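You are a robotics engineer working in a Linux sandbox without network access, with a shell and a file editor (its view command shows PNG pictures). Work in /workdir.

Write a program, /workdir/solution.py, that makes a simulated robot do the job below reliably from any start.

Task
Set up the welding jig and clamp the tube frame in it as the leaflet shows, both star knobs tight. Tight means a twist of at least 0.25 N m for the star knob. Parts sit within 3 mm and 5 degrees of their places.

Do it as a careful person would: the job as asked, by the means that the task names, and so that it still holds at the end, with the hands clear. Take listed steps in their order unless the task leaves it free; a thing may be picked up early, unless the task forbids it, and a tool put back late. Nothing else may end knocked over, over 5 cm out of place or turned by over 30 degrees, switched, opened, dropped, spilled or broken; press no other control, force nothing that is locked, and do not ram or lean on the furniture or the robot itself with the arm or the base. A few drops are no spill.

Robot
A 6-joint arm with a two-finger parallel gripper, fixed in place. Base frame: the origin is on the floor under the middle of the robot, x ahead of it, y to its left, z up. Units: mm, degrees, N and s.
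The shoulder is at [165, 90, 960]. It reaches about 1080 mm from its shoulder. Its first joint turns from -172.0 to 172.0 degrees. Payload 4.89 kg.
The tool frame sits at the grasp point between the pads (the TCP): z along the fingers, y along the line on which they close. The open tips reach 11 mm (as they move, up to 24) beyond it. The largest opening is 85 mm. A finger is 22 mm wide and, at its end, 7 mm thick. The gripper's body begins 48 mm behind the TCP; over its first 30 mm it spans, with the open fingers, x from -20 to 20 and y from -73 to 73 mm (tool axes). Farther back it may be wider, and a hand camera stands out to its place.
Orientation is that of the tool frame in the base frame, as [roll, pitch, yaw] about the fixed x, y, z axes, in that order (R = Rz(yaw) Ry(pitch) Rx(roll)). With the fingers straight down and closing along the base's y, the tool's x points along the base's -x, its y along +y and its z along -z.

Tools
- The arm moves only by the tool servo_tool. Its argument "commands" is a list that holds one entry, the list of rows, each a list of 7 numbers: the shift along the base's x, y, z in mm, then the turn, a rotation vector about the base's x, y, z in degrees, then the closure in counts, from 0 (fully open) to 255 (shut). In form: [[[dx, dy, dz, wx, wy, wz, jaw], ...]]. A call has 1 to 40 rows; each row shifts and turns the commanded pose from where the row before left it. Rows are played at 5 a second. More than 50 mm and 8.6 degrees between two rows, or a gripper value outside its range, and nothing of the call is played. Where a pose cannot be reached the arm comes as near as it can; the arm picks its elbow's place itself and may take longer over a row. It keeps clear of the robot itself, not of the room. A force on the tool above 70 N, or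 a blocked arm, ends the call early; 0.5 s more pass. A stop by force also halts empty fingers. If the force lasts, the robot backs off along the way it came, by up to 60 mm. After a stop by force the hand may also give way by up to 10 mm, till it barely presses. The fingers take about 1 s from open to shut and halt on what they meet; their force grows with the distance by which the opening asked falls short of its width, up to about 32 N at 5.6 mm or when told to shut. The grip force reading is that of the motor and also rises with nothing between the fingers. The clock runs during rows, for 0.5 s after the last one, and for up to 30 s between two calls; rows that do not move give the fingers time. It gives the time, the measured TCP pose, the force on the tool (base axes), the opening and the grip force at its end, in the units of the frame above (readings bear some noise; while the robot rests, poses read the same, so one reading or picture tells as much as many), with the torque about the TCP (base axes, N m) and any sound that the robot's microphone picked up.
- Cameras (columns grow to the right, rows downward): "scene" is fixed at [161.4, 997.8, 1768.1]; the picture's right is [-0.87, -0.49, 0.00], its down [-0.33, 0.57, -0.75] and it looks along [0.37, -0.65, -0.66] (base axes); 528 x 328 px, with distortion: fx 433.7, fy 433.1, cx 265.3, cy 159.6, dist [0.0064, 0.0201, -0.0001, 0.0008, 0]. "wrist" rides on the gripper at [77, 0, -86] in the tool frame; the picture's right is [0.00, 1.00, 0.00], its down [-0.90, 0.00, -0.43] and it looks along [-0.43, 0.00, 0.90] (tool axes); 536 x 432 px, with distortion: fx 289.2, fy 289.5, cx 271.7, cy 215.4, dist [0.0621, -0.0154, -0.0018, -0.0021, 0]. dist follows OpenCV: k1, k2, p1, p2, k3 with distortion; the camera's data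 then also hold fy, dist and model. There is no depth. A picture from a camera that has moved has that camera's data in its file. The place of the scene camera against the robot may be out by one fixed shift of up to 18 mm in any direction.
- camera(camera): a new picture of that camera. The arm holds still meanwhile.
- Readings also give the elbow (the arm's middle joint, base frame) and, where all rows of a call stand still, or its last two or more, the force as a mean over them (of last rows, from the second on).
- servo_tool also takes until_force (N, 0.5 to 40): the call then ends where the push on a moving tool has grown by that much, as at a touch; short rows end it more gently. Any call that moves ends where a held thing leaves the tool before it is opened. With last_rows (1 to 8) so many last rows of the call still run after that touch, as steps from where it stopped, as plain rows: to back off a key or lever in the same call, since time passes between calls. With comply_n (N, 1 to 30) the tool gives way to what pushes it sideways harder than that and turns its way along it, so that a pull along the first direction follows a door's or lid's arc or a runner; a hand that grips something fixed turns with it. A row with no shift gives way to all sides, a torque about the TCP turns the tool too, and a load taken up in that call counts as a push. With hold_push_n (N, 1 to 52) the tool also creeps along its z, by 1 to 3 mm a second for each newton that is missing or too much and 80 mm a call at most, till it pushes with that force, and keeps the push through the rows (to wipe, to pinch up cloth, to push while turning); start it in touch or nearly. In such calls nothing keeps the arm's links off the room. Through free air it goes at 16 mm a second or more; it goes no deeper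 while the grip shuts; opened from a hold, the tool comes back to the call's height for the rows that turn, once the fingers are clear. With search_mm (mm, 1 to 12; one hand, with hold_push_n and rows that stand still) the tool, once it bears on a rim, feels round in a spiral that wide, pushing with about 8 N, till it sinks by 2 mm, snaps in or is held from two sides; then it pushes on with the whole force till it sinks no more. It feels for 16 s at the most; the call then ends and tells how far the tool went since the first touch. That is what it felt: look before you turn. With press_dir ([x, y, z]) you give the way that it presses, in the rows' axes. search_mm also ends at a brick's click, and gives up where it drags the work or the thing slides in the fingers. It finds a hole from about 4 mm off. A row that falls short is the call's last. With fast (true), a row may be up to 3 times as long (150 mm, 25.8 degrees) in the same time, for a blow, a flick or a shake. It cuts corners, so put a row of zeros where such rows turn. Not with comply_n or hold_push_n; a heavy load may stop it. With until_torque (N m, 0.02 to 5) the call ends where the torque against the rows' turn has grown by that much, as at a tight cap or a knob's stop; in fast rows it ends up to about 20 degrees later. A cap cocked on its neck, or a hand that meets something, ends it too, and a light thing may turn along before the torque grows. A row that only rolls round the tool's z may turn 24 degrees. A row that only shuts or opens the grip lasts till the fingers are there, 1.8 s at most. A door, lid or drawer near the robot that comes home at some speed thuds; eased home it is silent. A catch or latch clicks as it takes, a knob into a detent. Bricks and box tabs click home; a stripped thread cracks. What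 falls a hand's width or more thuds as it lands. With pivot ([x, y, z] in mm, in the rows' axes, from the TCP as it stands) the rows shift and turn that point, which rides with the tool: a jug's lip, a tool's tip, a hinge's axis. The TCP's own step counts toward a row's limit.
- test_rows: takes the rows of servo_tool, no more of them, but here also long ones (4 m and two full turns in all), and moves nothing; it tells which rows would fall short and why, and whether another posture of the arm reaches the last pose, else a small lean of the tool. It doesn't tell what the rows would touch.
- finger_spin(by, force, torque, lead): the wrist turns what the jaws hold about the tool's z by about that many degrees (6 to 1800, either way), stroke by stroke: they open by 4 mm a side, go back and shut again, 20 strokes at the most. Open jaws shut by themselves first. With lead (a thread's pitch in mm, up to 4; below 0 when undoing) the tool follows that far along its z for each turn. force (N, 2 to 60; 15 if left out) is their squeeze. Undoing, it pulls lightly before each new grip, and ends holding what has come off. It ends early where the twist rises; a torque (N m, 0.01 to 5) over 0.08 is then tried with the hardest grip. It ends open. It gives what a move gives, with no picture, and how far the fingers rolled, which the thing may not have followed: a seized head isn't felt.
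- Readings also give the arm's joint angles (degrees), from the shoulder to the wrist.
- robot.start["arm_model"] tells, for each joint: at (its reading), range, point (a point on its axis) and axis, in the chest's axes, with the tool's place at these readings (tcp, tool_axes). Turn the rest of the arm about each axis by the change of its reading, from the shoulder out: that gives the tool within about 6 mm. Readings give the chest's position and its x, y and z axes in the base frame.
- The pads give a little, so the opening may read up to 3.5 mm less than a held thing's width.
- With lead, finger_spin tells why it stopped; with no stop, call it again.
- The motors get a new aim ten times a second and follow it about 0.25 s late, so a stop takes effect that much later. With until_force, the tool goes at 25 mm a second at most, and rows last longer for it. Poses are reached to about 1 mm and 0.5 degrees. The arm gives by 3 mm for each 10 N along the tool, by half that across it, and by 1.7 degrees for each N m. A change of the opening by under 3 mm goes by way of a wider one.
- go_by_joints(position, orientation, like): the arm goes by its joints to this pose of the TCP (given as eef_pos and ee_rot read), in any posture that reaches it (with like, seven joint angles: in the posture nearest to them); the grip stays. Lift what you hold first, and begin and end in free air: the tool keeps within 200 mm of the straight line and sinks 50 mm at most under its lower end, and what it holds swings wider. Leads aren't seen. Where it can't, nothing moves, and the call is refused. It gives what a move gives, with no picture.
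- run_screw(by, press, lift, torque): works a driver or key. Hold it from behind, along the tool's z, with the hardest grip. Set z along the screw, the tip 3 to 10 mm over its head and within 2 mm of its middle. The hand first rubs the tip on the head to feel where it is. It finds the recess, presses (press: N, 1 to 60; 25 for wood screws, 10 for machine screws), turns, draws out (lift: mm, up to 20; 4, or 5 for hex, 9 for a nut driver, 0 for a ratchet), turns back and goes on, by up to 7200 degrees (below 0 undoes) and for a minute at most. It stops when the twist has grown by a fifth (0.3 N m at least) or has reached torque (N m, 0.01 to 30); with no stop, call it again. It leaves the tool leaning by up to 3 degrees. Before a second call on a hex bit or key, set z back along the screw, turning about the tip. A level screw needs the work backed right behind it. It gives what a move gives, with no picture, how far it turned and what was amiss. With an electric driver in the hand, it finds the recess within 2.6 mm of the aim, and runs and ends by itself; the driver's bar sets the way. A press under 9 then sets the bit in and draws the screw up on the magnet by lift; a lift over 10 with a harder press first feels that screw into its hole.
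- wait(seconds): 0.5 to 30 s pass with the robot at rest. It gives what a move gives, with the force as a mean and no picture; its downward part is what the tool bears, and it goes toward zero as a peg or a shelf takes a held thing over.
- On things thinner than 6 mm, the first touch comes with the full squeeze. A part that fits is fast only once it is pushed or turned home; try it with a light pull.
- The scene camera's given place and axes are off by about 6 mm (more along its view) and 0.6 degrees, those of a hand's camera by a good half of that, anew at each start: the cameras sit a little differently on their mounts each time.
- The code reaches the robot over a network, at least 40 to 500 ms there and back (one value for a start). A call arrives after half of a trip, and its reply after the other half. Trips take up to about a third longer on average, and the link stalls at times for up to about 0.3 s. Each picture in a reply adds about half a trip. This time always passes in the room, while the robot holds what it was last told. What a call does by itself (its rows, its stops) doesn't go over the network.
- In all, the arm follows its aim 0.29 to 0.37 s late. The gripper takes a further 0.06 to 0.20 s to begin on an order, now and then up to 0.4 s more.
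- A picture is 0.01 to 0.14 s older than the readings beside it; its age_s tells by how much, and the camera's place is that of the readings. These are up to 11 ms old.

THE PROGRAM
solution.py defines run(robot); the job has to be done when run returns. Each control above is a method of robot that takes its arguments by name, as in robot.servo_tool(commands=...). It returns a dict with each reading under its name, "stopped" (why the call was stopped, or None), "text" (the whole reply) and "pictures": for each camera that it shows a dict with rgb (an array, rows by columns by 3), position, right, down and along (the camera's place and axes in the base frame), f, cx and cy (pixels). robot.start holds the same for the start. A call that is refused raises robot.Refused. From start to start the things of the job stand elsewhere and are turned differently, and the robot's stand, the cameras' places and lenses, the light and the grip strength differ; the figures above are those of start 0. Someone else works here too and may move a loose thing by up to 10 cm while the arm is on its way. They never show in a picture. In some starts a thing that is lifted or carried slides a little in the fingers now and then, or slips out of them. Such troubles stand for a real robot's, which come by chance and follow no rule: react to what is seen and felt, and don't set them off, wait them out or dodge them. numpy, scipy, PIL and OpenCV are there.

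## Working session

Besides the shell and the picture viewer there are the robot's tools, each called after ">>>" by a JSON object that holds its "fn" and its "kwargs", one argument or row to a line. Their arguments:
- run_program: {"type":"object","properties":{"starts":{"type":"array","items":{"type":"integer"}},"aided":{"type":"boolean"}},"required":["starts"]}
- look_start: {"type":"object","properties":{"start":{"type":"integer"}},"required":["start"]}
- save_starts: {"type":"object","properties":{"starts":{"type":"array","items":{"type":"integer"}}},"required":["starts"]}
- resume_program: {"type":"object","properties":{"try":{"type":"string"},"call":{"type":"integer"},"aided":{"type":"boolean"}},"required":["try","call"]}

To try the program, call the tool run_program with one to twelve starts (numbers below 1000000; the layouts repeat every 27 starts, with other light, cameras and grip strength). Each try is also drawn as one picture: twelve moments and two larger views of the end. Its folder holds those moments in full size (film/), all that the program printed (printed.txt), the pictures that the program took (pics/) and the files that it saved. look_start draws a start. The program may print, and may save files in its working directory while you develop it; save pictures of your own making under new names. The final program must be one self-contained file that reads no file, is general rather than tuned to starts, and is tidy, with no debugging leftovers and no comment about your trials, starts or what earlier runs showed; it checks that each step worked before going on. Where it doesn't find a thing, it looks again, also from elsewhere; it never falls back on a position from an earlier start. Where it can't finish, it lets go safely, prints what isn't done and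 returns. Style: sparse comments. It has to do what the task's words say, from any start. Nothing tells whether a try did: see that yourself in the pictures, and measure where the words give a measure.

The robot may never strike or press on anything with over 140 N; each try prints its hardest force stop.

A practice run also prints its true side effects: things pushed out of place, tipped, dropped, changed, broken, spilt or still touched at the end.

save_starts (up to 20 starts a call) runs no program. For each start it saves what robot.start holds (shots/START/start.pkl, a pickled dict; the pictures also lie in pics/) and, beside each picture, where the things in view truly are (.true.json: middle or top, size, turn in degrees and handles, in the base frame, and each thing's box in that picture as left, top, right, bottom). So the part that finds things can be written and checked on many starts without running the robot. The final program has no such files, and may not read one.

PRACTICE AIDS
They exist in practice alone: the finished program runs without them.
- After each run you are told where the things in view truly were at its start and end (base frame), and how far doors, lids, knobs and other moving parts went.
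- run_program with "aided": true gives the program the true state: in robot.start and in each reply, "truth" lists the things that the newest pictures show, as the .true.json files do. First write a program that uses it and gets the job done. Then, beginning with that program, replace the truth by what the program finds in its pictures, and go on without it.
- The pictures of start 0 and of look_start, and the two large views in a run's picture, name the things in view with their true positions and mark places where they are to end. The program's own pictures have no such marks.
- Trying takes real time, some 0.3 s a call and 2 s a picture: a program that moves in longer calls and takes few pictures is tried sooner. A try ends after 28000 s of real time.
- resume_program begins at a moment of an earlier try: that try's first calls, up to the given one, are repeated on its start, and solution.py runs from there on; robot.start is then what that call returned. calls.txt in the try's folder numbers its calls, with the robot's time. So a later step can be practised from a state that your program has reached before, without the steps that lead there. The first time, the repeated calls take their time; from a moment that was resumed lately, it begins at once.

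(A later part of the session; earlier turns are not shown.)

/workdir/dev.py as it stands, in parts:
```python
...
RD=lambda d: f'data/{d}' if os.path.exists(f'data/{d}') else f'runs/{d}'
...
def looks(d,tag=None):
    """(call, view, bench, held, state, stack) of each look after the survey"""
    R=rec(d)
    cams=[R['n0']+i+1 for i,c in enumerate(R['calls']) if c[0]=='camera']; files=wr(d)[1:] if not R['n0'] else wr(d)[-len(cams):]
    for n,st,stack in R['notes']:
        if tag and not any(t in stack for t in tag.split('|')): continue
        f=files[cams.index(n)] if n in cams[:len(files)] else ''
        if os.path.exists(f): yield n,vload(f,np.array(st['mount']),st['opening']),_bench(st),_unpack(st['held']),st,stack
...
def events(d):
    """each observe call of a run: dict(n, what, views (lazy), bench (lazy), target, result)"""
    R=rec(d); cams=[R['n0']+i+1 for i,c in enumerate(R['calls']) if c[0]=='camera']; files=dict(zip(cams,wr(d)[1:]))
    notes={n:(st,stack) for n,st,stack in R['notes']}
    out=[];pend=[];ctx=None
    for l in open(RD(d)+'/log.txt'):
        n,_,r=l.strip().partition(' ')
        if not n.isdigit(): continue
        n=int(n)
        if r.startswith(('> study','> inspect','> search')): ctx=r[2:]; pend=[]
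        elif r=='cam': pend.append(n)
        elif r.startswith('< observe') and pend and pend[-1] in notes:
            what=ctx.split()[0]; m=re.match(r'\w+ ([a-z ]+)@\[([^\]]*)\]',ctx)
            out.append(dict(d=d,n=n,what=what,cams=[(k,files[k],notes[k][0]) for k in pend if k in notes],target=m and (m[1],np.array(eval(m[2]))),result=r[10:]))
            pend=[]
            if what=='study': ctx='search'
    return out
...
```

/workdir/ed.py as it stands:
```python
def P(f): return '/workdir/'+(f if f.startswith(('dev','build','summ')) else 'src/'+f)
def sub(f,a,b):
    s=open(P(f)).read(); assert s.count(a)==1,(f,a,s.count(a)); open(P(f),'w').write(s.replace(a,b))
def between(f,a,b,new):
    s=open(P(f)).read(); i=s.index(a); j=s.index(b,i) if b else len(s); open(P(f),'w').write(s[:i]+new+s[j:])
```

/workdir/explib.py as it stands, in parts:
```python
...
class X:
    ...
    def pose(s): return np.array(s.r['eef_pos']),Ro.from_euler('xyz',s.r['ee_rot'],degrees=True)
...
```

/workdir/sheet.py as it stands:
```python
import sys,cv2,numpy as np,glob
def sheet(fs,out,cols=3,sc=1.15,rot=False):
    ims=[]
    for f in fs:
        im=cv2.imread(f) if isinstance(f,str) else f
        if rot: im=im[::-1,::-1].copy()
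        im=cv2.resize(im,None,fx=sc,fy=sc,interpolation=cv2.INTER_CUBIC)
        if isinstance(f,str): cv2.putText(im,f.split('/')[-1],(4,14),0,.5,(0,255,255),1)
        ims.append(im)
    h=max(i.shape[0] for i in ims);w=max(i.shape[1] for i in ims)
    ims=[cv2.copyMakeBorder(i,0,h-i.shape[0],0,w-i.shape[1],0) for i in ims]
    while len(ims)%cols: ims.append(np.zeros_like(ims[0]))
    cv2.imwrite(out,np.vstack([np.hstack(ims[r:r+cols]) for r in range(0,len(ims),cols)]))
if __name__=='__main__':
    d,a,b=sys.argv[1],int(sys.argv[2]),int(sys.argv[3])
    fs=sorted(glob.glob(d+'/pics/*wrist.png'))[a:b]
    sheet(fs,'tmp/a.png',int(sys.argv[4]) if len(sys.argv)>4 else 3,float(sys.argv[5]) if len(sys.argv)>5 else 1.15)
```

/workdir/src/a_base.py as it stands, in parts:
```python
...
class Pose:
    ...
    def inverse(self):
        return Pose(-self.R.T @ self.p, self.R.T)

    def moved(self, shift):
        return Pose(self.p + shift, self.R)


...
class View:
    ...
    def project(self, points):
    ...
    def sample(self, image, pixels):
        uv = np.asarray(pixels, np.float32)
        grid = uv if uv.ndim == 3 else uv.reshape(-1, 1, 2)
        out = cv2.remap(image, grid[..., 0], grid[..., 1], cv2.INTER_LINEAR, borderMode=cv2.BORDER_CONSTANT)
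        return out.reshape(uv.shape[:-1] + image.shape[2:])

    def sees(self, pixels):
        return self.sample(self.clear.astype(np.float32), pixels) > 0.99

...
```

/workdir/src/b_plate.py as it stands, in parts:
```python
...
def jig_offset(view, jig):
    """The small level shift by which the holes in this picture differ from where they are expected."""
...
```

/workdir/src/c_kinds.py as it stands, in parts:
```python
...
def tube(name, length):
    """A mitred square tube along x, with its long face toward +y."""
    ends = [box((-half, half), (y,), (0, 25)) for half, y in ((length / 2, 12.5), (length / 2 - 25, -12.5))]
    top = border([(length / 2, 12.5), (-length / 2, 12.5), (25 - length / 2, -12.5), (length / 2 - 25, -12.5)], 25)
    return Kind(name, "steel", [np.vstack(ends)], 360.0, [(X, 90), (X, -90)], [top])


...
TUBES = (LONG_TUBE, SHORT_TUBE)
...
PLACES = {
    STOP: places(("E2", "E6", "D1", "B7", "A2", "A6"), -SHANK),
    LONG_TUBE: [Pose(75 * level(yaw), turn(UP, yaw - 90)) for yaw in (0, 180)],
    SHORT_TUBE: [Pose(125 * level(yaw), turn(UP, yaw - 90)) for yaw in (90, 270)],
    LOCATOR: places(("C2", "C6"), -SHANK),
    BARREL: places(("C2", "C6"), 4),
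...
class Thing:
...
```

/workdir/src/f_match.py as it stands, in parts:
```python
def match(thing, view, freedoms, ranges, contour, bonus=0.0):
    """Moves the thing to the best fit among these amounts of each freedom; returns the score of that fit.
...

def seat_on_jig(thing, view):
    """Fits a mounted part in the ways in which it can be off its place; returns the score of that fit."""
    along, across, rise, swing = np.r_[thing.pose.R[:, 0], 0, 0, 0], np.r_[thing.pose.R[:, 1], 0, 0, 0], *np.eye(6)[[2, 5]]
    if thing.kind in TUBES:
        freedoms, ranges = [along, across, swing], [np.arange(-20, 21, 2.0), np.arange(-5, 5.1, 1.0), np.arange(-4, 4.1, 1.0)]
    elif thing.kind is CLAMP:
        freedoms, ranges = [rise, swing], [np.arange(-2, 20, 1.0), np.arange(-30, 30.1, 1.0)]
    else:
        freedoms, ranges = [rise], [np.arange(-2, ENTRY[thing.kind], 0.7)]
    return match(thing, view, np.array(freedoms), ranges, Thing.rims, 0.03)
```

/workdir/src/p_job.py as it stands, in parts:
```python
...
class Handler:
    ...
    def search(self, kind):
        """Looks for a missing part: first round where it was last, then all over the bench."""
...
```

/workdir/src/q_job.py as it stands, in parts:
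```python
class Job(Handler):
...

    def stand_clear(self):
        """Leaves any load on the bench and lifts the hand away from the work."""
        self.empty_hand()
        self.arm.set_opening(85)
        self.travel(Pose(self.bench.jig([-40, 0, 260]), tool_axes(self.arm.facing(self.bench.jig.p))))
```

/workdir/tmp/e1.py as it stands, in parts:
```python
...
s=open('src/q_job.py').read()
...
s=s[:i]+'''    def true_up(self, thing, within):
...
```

View /workdir/tmp/a.png

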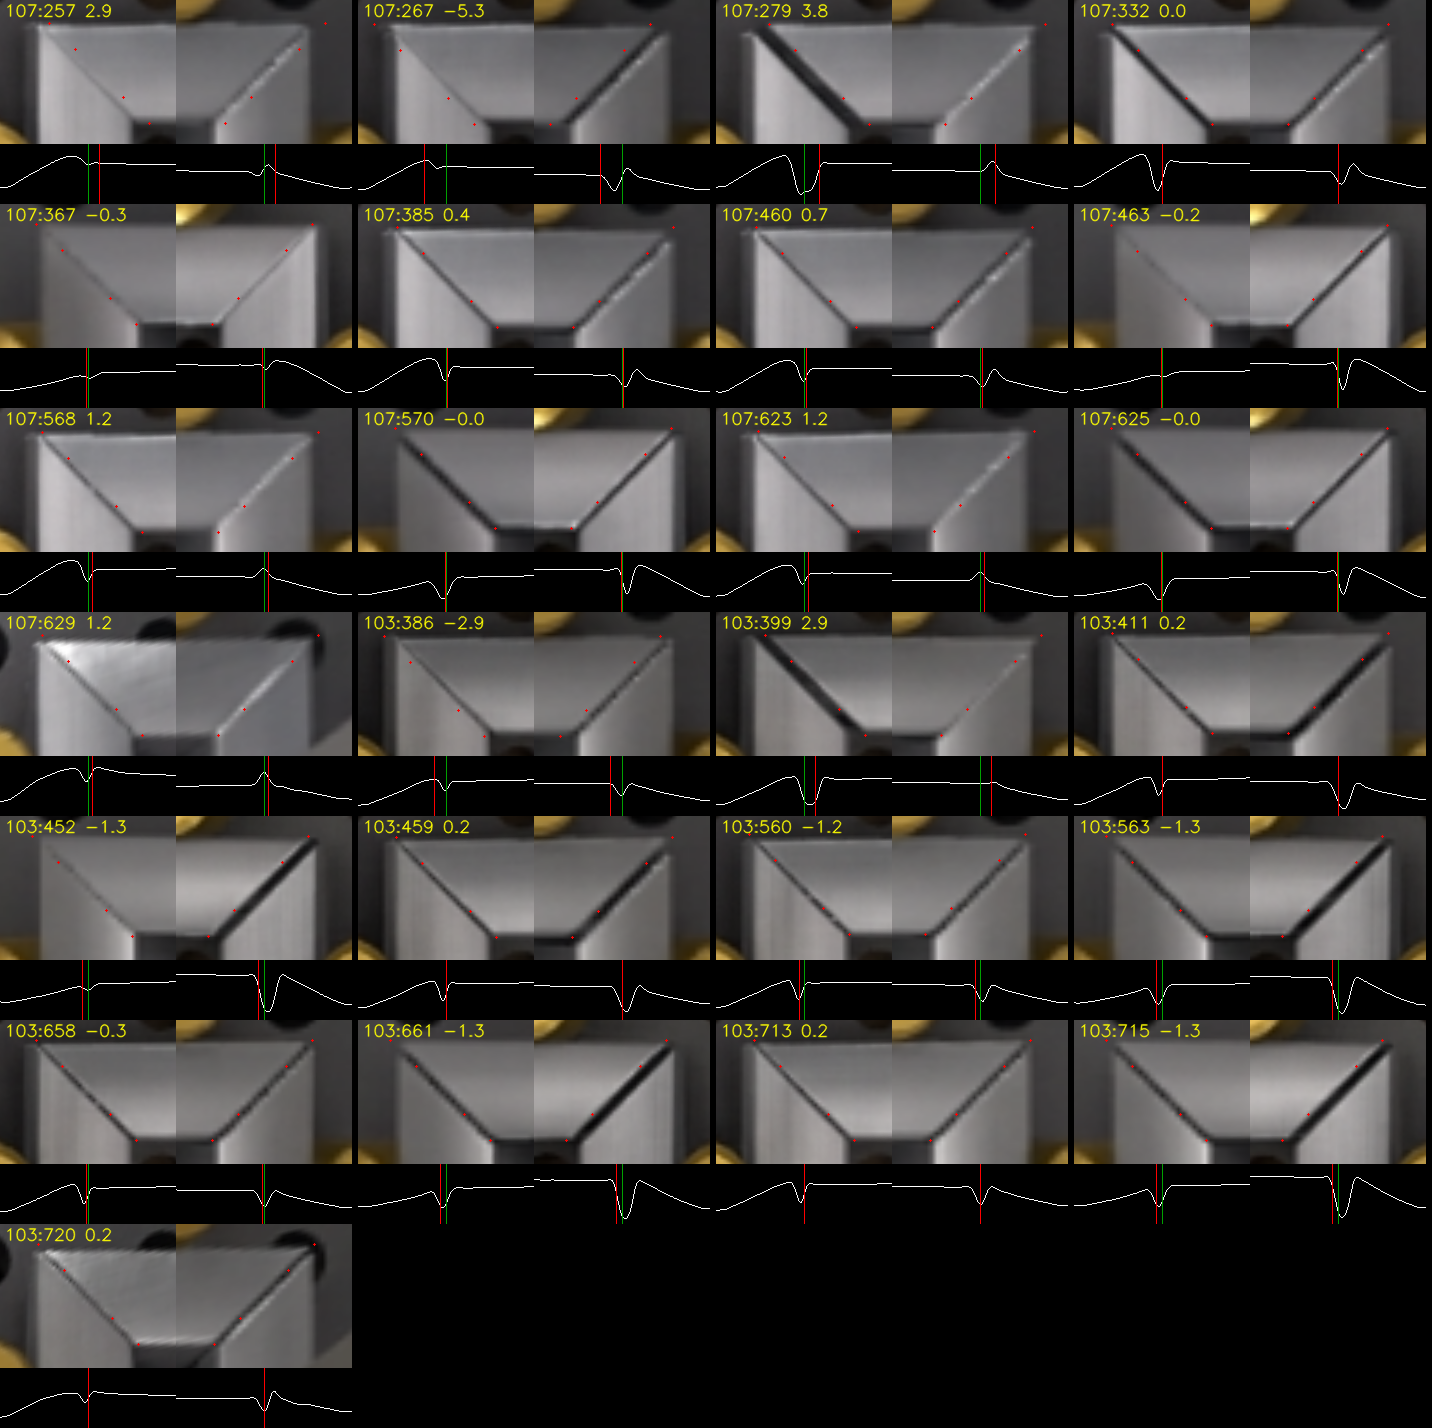

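```bash
cd /workdir && cat > t56.py <<'EOF'
from dev import *
import sys
def ends(tube, view, a=0.025, b=0.15):
    steps, found, mx = np.arange(-12, 8, 0.25), [], []
    out, y = np.meshgrid(steps, np.arange(-7, 7.1))
    for side in (-1, 1):
        points = tube.pose(np.dstack([side * (tube.kind.high[0] - 12.5 + y + out), y, np.full(y.shape, 25)]))
        shade = np.log(view.sample(view.rgb, view.project(points)).reshape(3, 5, -1, 3).mean((1, 3)) + 4)
        change = np.abs(shade[:, 8:] - shade[:, :-8]).mean(0)
        i=np.argmax(change > a + b * change.max()); found.append(steps[8 + i]); mx+=[change[:max(i-8,1)].max(),change.max()]
    return found,mx
for d in sys.argv[1:]:
    L=open(RD(d)+'/log.txt').read()
    for n,v,B,h,st,stack in looks(d,'measure'):
        m=re.search(rf'\n{n} > errors (\w+ tube)@(\[[^\]]*\])',L)
        if not m or 'stand_clear' in L[L.index(f'\n{n} cam'):m.start()]: continue
        c=np.array(eval(m[2])); t=min((t for t in B.mounted if t.kind.name==m[1]),key=lambda t:np.linalg.norm(t.centre-c))
        g=B.jig@min(PLACES[t.kind],key=lambda p:np.linalg.norm(B.jig(p.p)-t.pose.p))
        off=jig_offset(v,B.jig); s=Thing(t.kind,t.pose.moved(off)); seat_on_jig(s,v); e=g.moved(off).inverse()(s.centre)
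        f,mx=ends(s,v); print(d[-3:],n,m[1][0],f'fit {e[0]:5.1f} {e[1]:5.1f} -> {e[0]+(f[1]-f[0])/2:5.1f}  sum {sum(f):5.1f}',np.round(mx,3))
EOF
python t56.py 020_start107 020_start103 | sort -k3,3 -s
```

```text
107 170 l fit   1.3  -2.2 ->   0.9  sum  -1.8 [0.02  0.955 0.011 0.259]
107 181 l fit   0.2  -0.4 ->  -0.3  sum  -2.0 [0.031 0.924 0.009 0.255]
107 201 l fit  -0.1  -2.7 ->   0.4  sum  -2.5 [0.007 0.507 0.02  0.986]
107 211 l fit   0.3   0.0 ->   1.0  sum  -2.8 [0.007 0.506 0.022 0.981]
107 369 l fit   1.3   0.1 ->   0.6  sum  -2.0 [0.03  1.467 0.009 0.114]
107 371 l fit  -2.0  -0.1 ->  -1.3  sum  -2.5 [0.003 0.15  0.014 1.547]
107 383 l fit  -0.8   0.0 ->   0.4  sum  -3.2 [0.008 0.351 0.018 0.582]
107 456 l fit   1.6   0.1 ->   0.7  sum  -2.2 [0.025 1.457 0.01  0.105]
107 458 l fit  -0.9  -0.0 ->   0.2  sum  -3.2 [0.009 0.357 0.016 0.599]
107 551 l fit   1.8  -0.1 ->   1.1  sum  -2.0 [0.025 1.489 0.009 0.078]
107 564 l fit  -0.4  -0.1 ->  -0.8  sum  -2.2 [0.022 0.231 0.015 0.752]
107 566 l fit  -1.1  -0.3 ->   0.4  sum  -4.0 [0.011 0.331 0.013 0.499]
107 619 l fit  -0.4  -0.1 ->  -0.9  sum  -2.5 [0.028 0.244 0.014 0.746]
107 621 l fit  -1.3  -0.3 ->   0.3  sum  -4.2 [0.005 0.319 0.019 0.508]
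107 629 l fit  -1.6  -0.5 ->  -0.4  sum  -4.5 [0.014 0.305 0.017 0.782]
103 227 l fit   0.2  -1.8 ->  -0.3  sum  -2.5 [0.009 1.126 0.009 0.353]
103 241 l fit   0.3   0.2 ->  -0.1  sum  -2.2 [0.009 1.136 0.005 0.359]
103 263 l fit  -1.1  -3.1 ->  -0.6  sum  -3.0 [0.011 0.542 0.013 0.946]
103 316 l fit   0.3   0.2 ->  -0.2  sum  -2.5 [0.013 1.128 0.007 0.358]
103 336 l fit  -1.8  -2.4 ->  -1.5  sum  -3.0 [0.01  0.529 0.012 0.924]
103 353 l fit   0.0   0.0 ->   0.8  sum  -3.0 [0.008 0.523 0.008 0.961]
103 455 l fit   1.6   0.4 ->   0.9  sum  -2.5 [0.024 2.381 0.006 0.126]
103 457 l fit  -0.7  -0.1 ->   0.1  sum  -3.0 [0.015 0.945 0.02  0.707]
103 543 l fit   1.9   0.4 ->   1.1  sum  -2.5 [0.016 2.146 0.006 0.118]
103 556 l fit   0.2   0.2 ->  -0.5  sum  -2.5 [0.012 1.681 0.014 0.56 ]
103 558 l fit  -0.7  -0.0 ->   0.3  sum  -3.0 [0.012 0.936 0.013 0.731]
103 653 l fit   0.1   0.1 ->  -0.6  sum  -2.5 [0.018 1.64  0.01  0.555]
103 655 l fit  -0.7  -0.2 ->   0.4  sum  -3.2 [0.012 0.975 0.009 0.736]
103 709 l fit   0.1   0.0 ->  -0.7  sum  -2.5 [0.011 1.641 0.012 0.568]
103 711 l fit  -0.8  -0.1 ->   0.2  sum  -3.0 [0.012 0.938 0.015 0.718]
103 720 l fit  -0.9   0.0 ->  -0.3  sum  -3.2 [0.014 0.755 0.012 0.705]
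107 246 s fit -11.7   5.4 -> -12.0  sum  -1.8 [0.012 0.648 0.006 0.679]
107 257 s fit   3.0  -0.3 ->  -0.9  sum  -3.2 [0.011 0.158 0.006 0.306]
107 267 s fit  -5.2  -0.6 ->  -3.7  sum  -2.0 [0.017 0.203 0.012 0.805]
107 279 s fit   3.8  -0.5 ->   2.4  sum  -2.2 [0.016 1.276 0.013 0.294]
107 319 s fit -10.0   4.2 -> -10.1  sum  -1.8 [0.011 0.558 0.011 0.833]
107 332 s fit   0.0  -0.5 ->  -0.2  sum  -1.5 [0.021 1.094 0.005 0.625]
107 352 s fit -11.0   5.4 -> -10.7  sum  -1.5 [0.006 0.559 0.023 1.289]
107 367 s fit  -0.3   0.3 ->   0.7  sum  -3.0 [0.006 0.132 0.009 0.178]
107 385 s fit   0.5  -0.5 ->  -0.3  sum  -2.0 [0.009 0.533 0.006 0.522]
107 460 s fit   0.7  -0.5 ->  -0.2  sum  -2.2 [0.009 0.51  0.008 0.526]
107 463 s fit  -0.3   0.2 ->   0.7  sum  -2.5 [0.006 0.103 0.017 0.857]
107 568 s fit   1.2  -0.6 ->  -0.4  sum  -2.8 [0.009 0.455 0.008 0.221]
107 570 s fit  -0.1   0.3 ->   0.4  sum  -2.0 [0.006 0.734 0.012 0.827]
107 623 s fit   1.2  -0.5 ->  -0.4  sum  -2.8 [0.006 0.443 0.01  0.239]
107 625 s fit  -0.0   0.3 ->   0.5  sum  -2.0 [0.009 0.751 0.01  0.831]
103 375 s fit -11.1   5.2 -> -11.4  sum  -1.5 [0.01  0.673 0.016 1.225]
103 386 s fit  -2.9  -0.7 ->  -0.6  sum  -3.0 [0.013 0.36  0.007 0.437]
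103 399 s fit   2.9  -0.3 ->   2.5  sum  -2.2 [0.023 1.002 0.009 0.133]
103 411 s fit   0.3   0.2 ->  -0.1  sum  -1.8 [0.008 0.623 0.017 1.239]
103 437 s fit -12.3   5.9 -> -11.9  sum  -2.2 [0.01  0.693 0.011 1.196]
103 452 s fit  -1.4   0.3 ->  -0.5  sum  -3.2 [0.008 0.168 0.015 1.385]
103 459 s fit   0.3   0.3 ->  -0.4  sum  -1.8 [0.008 0.668 0.013 1.168]
103 560 s fit  -1.2   0.9 ->  -1.3  sum  -1.2 [0.01  0.587 0.008 0.564]
103 563 s fit  -1.3   0.3 ->  -0.8  sum  -2.5 [0.008 0.64  0.008 1.507]
103 658 s fit  -0.3   0.5 ->  -0.7  sum  -1.8 [0.012 0.635 0.01  0.569]
103 661 s fit  -1.3   0.3 ->  -0.7  sum  -2.8 [0.01  0.675 0.018 1.728]
103 713 s fit   0.2   0.4 ->  -0.3  sum  -2.0 [0.01  0.665 0.011 0.583]
103 715 s fit  -1.3   0.4 ->  -0.8  sum  -2.5 [0.006 0.648 0.016 1.601]
```

```bash
cd /workdir && python - <<'EOF'
from ed import *
sub('f_match.py','''def seat_on_jig(thing, view):''','''def lengthwise_offset(tube, view):
    """The shift along the tube that centres it between the two spots where its plain top ends; a shut mitre is only a seam."""
    steps, ends, scales = np.arange(-12, 8, 0.25), [], []
    out, y = np.meshgrid(steps, np.arange(-7, 7.1))
    for side in (-1, 1):
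        x = side * (tube.kind.high[0] - tube.kind.high[1] + y + out)
        pixels = view.project(tube.pose(np.dstack([x, y, np.full(y.shape, tube.kind.height)])))
        shade = np.log(view.sample(view.rgb, pixels).reshape(3, 5, -1, 3).mean((1, 3)) + 4)
        change = np.abs(shade[:, 8:] - shade[:, :-8]).mean(0)
        ends.append(side * steps[8 + np.argmax(change > 0.035 + 0.15 * change.max())])
        scales.append(np.linalg.norm(pixels[0, -1] - pixels[-1, 0]) * view.sees(pixels).all())
    return np.average(ends, weights=scales) if all(scales) and -5 < ends[1] - ends[0] < 0 else 0.0


def seat_on_jig(thing, view):''')
sub('f_match.py','''    return match(thing, view, np.array(freedoms), ranges, Thing.rims, 0.03)
''','''    score = match(thing, view, np.array(freedoms), ranges, Thing.rims, 0.03)
    if thing.kind in TUBES:
        thing.pose = thing.pose @ Pose(lengthwise_offset(thing, view) * X)
    return score
''')
EOF
python t56.py 020_start107 020_start103 | sort -k3,3 -s | cut -c1-26 | column -c 170
```

```text
bash: column: command not found
```

```bash
cd /workdir && python t56.py 020_start107 020_start103 | sort -k3,3 -s | cut -c1-26 | pr -4 -t -w 130
```

```text
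107 170 l fit	1.1  -2.2	103 227 l fit	0.1  -1.8	103 720 l fit  -0.2   0.0	107 625 s fit	0.4   0.3
107 181 l fit	0.0  -0.4	103 241 l fit	0.2   0.2	107 246 s fit -11.9   5.5	103 375 s fit -11.3   5.2
107 201 l fit  -0.0  -2.7	103 263 l fit  -0.9  -3.1	107 257 s fit  -0.9  -0.3	103 386 s fit  -0.3  -0.7
107 211 l fit	0.7   0.0	103 316 l fit	0.2   0.2	107 267 s fit  -4.2  -0.6	103 399 s fit	2.9  -0.3
107 369 l fit	0.9   0.1	103 336 l fit  -1.7  -2.4	107 279 s fit	2.6  -0.5	103 411 s fit  -0.2   0.2
107 371 l fit  -2.0  -0.1	103 353 l fit	0.3   0.0	107 319 s fit -10.1   4.2	103 437 s fit -12.2   5.8
107 383 l fit  -0.1   0.0	103 455 l fit	1.2   0.4	107 332 s fit  -0.1  -0.5	103 452 s fit  -0.8   0.3
107 456 l fit	1.0   0.1	103 457 l fit  -0.3  -0.1	107 352 s fit -10.8   5.4	103 459 s fit  -0.1   0.3
107 458 l fit  -0.1  -0.0	103 543 l fit	1.4   0.4	107 367 s fit	0.6   0.3	103 560 s fit  -1.1   0.9
107 551 l fit	1.4  -0.1	103 556 l fit  -0.3   0.2	107 385 s fit  -0.1  -0.5	103 563 s fit  -1.0   0.3
107 564 l fit  -0.7  -0.1	103 558 l fit  -0.0  -0.1	107 460 s fit  -0.0  -0.5	103 658 s fit  -0.5   0.5
107 566 l fit  -0.0  -0.3	103 653 l fit  -0.2   0.1	107 463 s fit	0.6   0.2	103 661 s fit  -0.9   0.3
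107 619 l fit  -0.5  -0.1	103 655 l fit	0.1  -0.2	107 568 s fit  -0.3  -0.6	103 713 s fit  -0.2   0.4
107 621 l fit  -0.2  -0.3	103 709 l fit  -0.4   0.0	107 570 s fit	0.3   0.3	103 715 s fit  -0.9   0.4
107 629 l fit  -0.3  -0.5	103 711 l fit  -0.1  -0.1	107 623 s fit  -0.3  -0.5
```

```bash
cd /workdir && awk '$1>=648 && $1<=660' runs/019_start100/log.txt | cut -c1-260 | grep -E "finge|lower|errors|seat"
python build.py && python lint.py solution.py | grep -v "unused local"; python build.py dev && rm -rf tmp/src_v7 && cp -r src tmp/src_v7
```

```text
653 < lower 10.10
654 finge n0 d[0.0, 0.0, 0.0] j0 by=1800 lead=1.5 force=15 torque=0.45 -> t1507 [700.4, 50.0, 860.1] [-179.8, 0.0, 19.9] F[0.3, 0.0, -0.4] M[-0.03, 0.0, 0.02] o54.0  'time: 1506.8\neef_pos: [700.4, 50.0, 860.1]\nee_rot: [-179.8, 0.0, 19.9]\nforce: [0.3, 0.0, -
655 finge n0 d[0.0, 0.0, 0.0] j0 by=1800 lead=1.5 force=15 torque=0.45 -> t1568 [700.1, 49.8, 858.6] [179.6, 0.4, 97.6] F[0.1, -0.2, -0.8] M[0.01, 0.03, -0.01] o54.0 the twist at the wrist rose to the torque asked for 'time: 1567.9\neef_pos: [700.1, 49.8, 858.
660 < seat_on_jig 0.83
660 > errors star knob@[700.1, 50.3, 830.7]
660 < errors [0.00, 0.00]
UNDEFINED self top 462
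lines 2089
```

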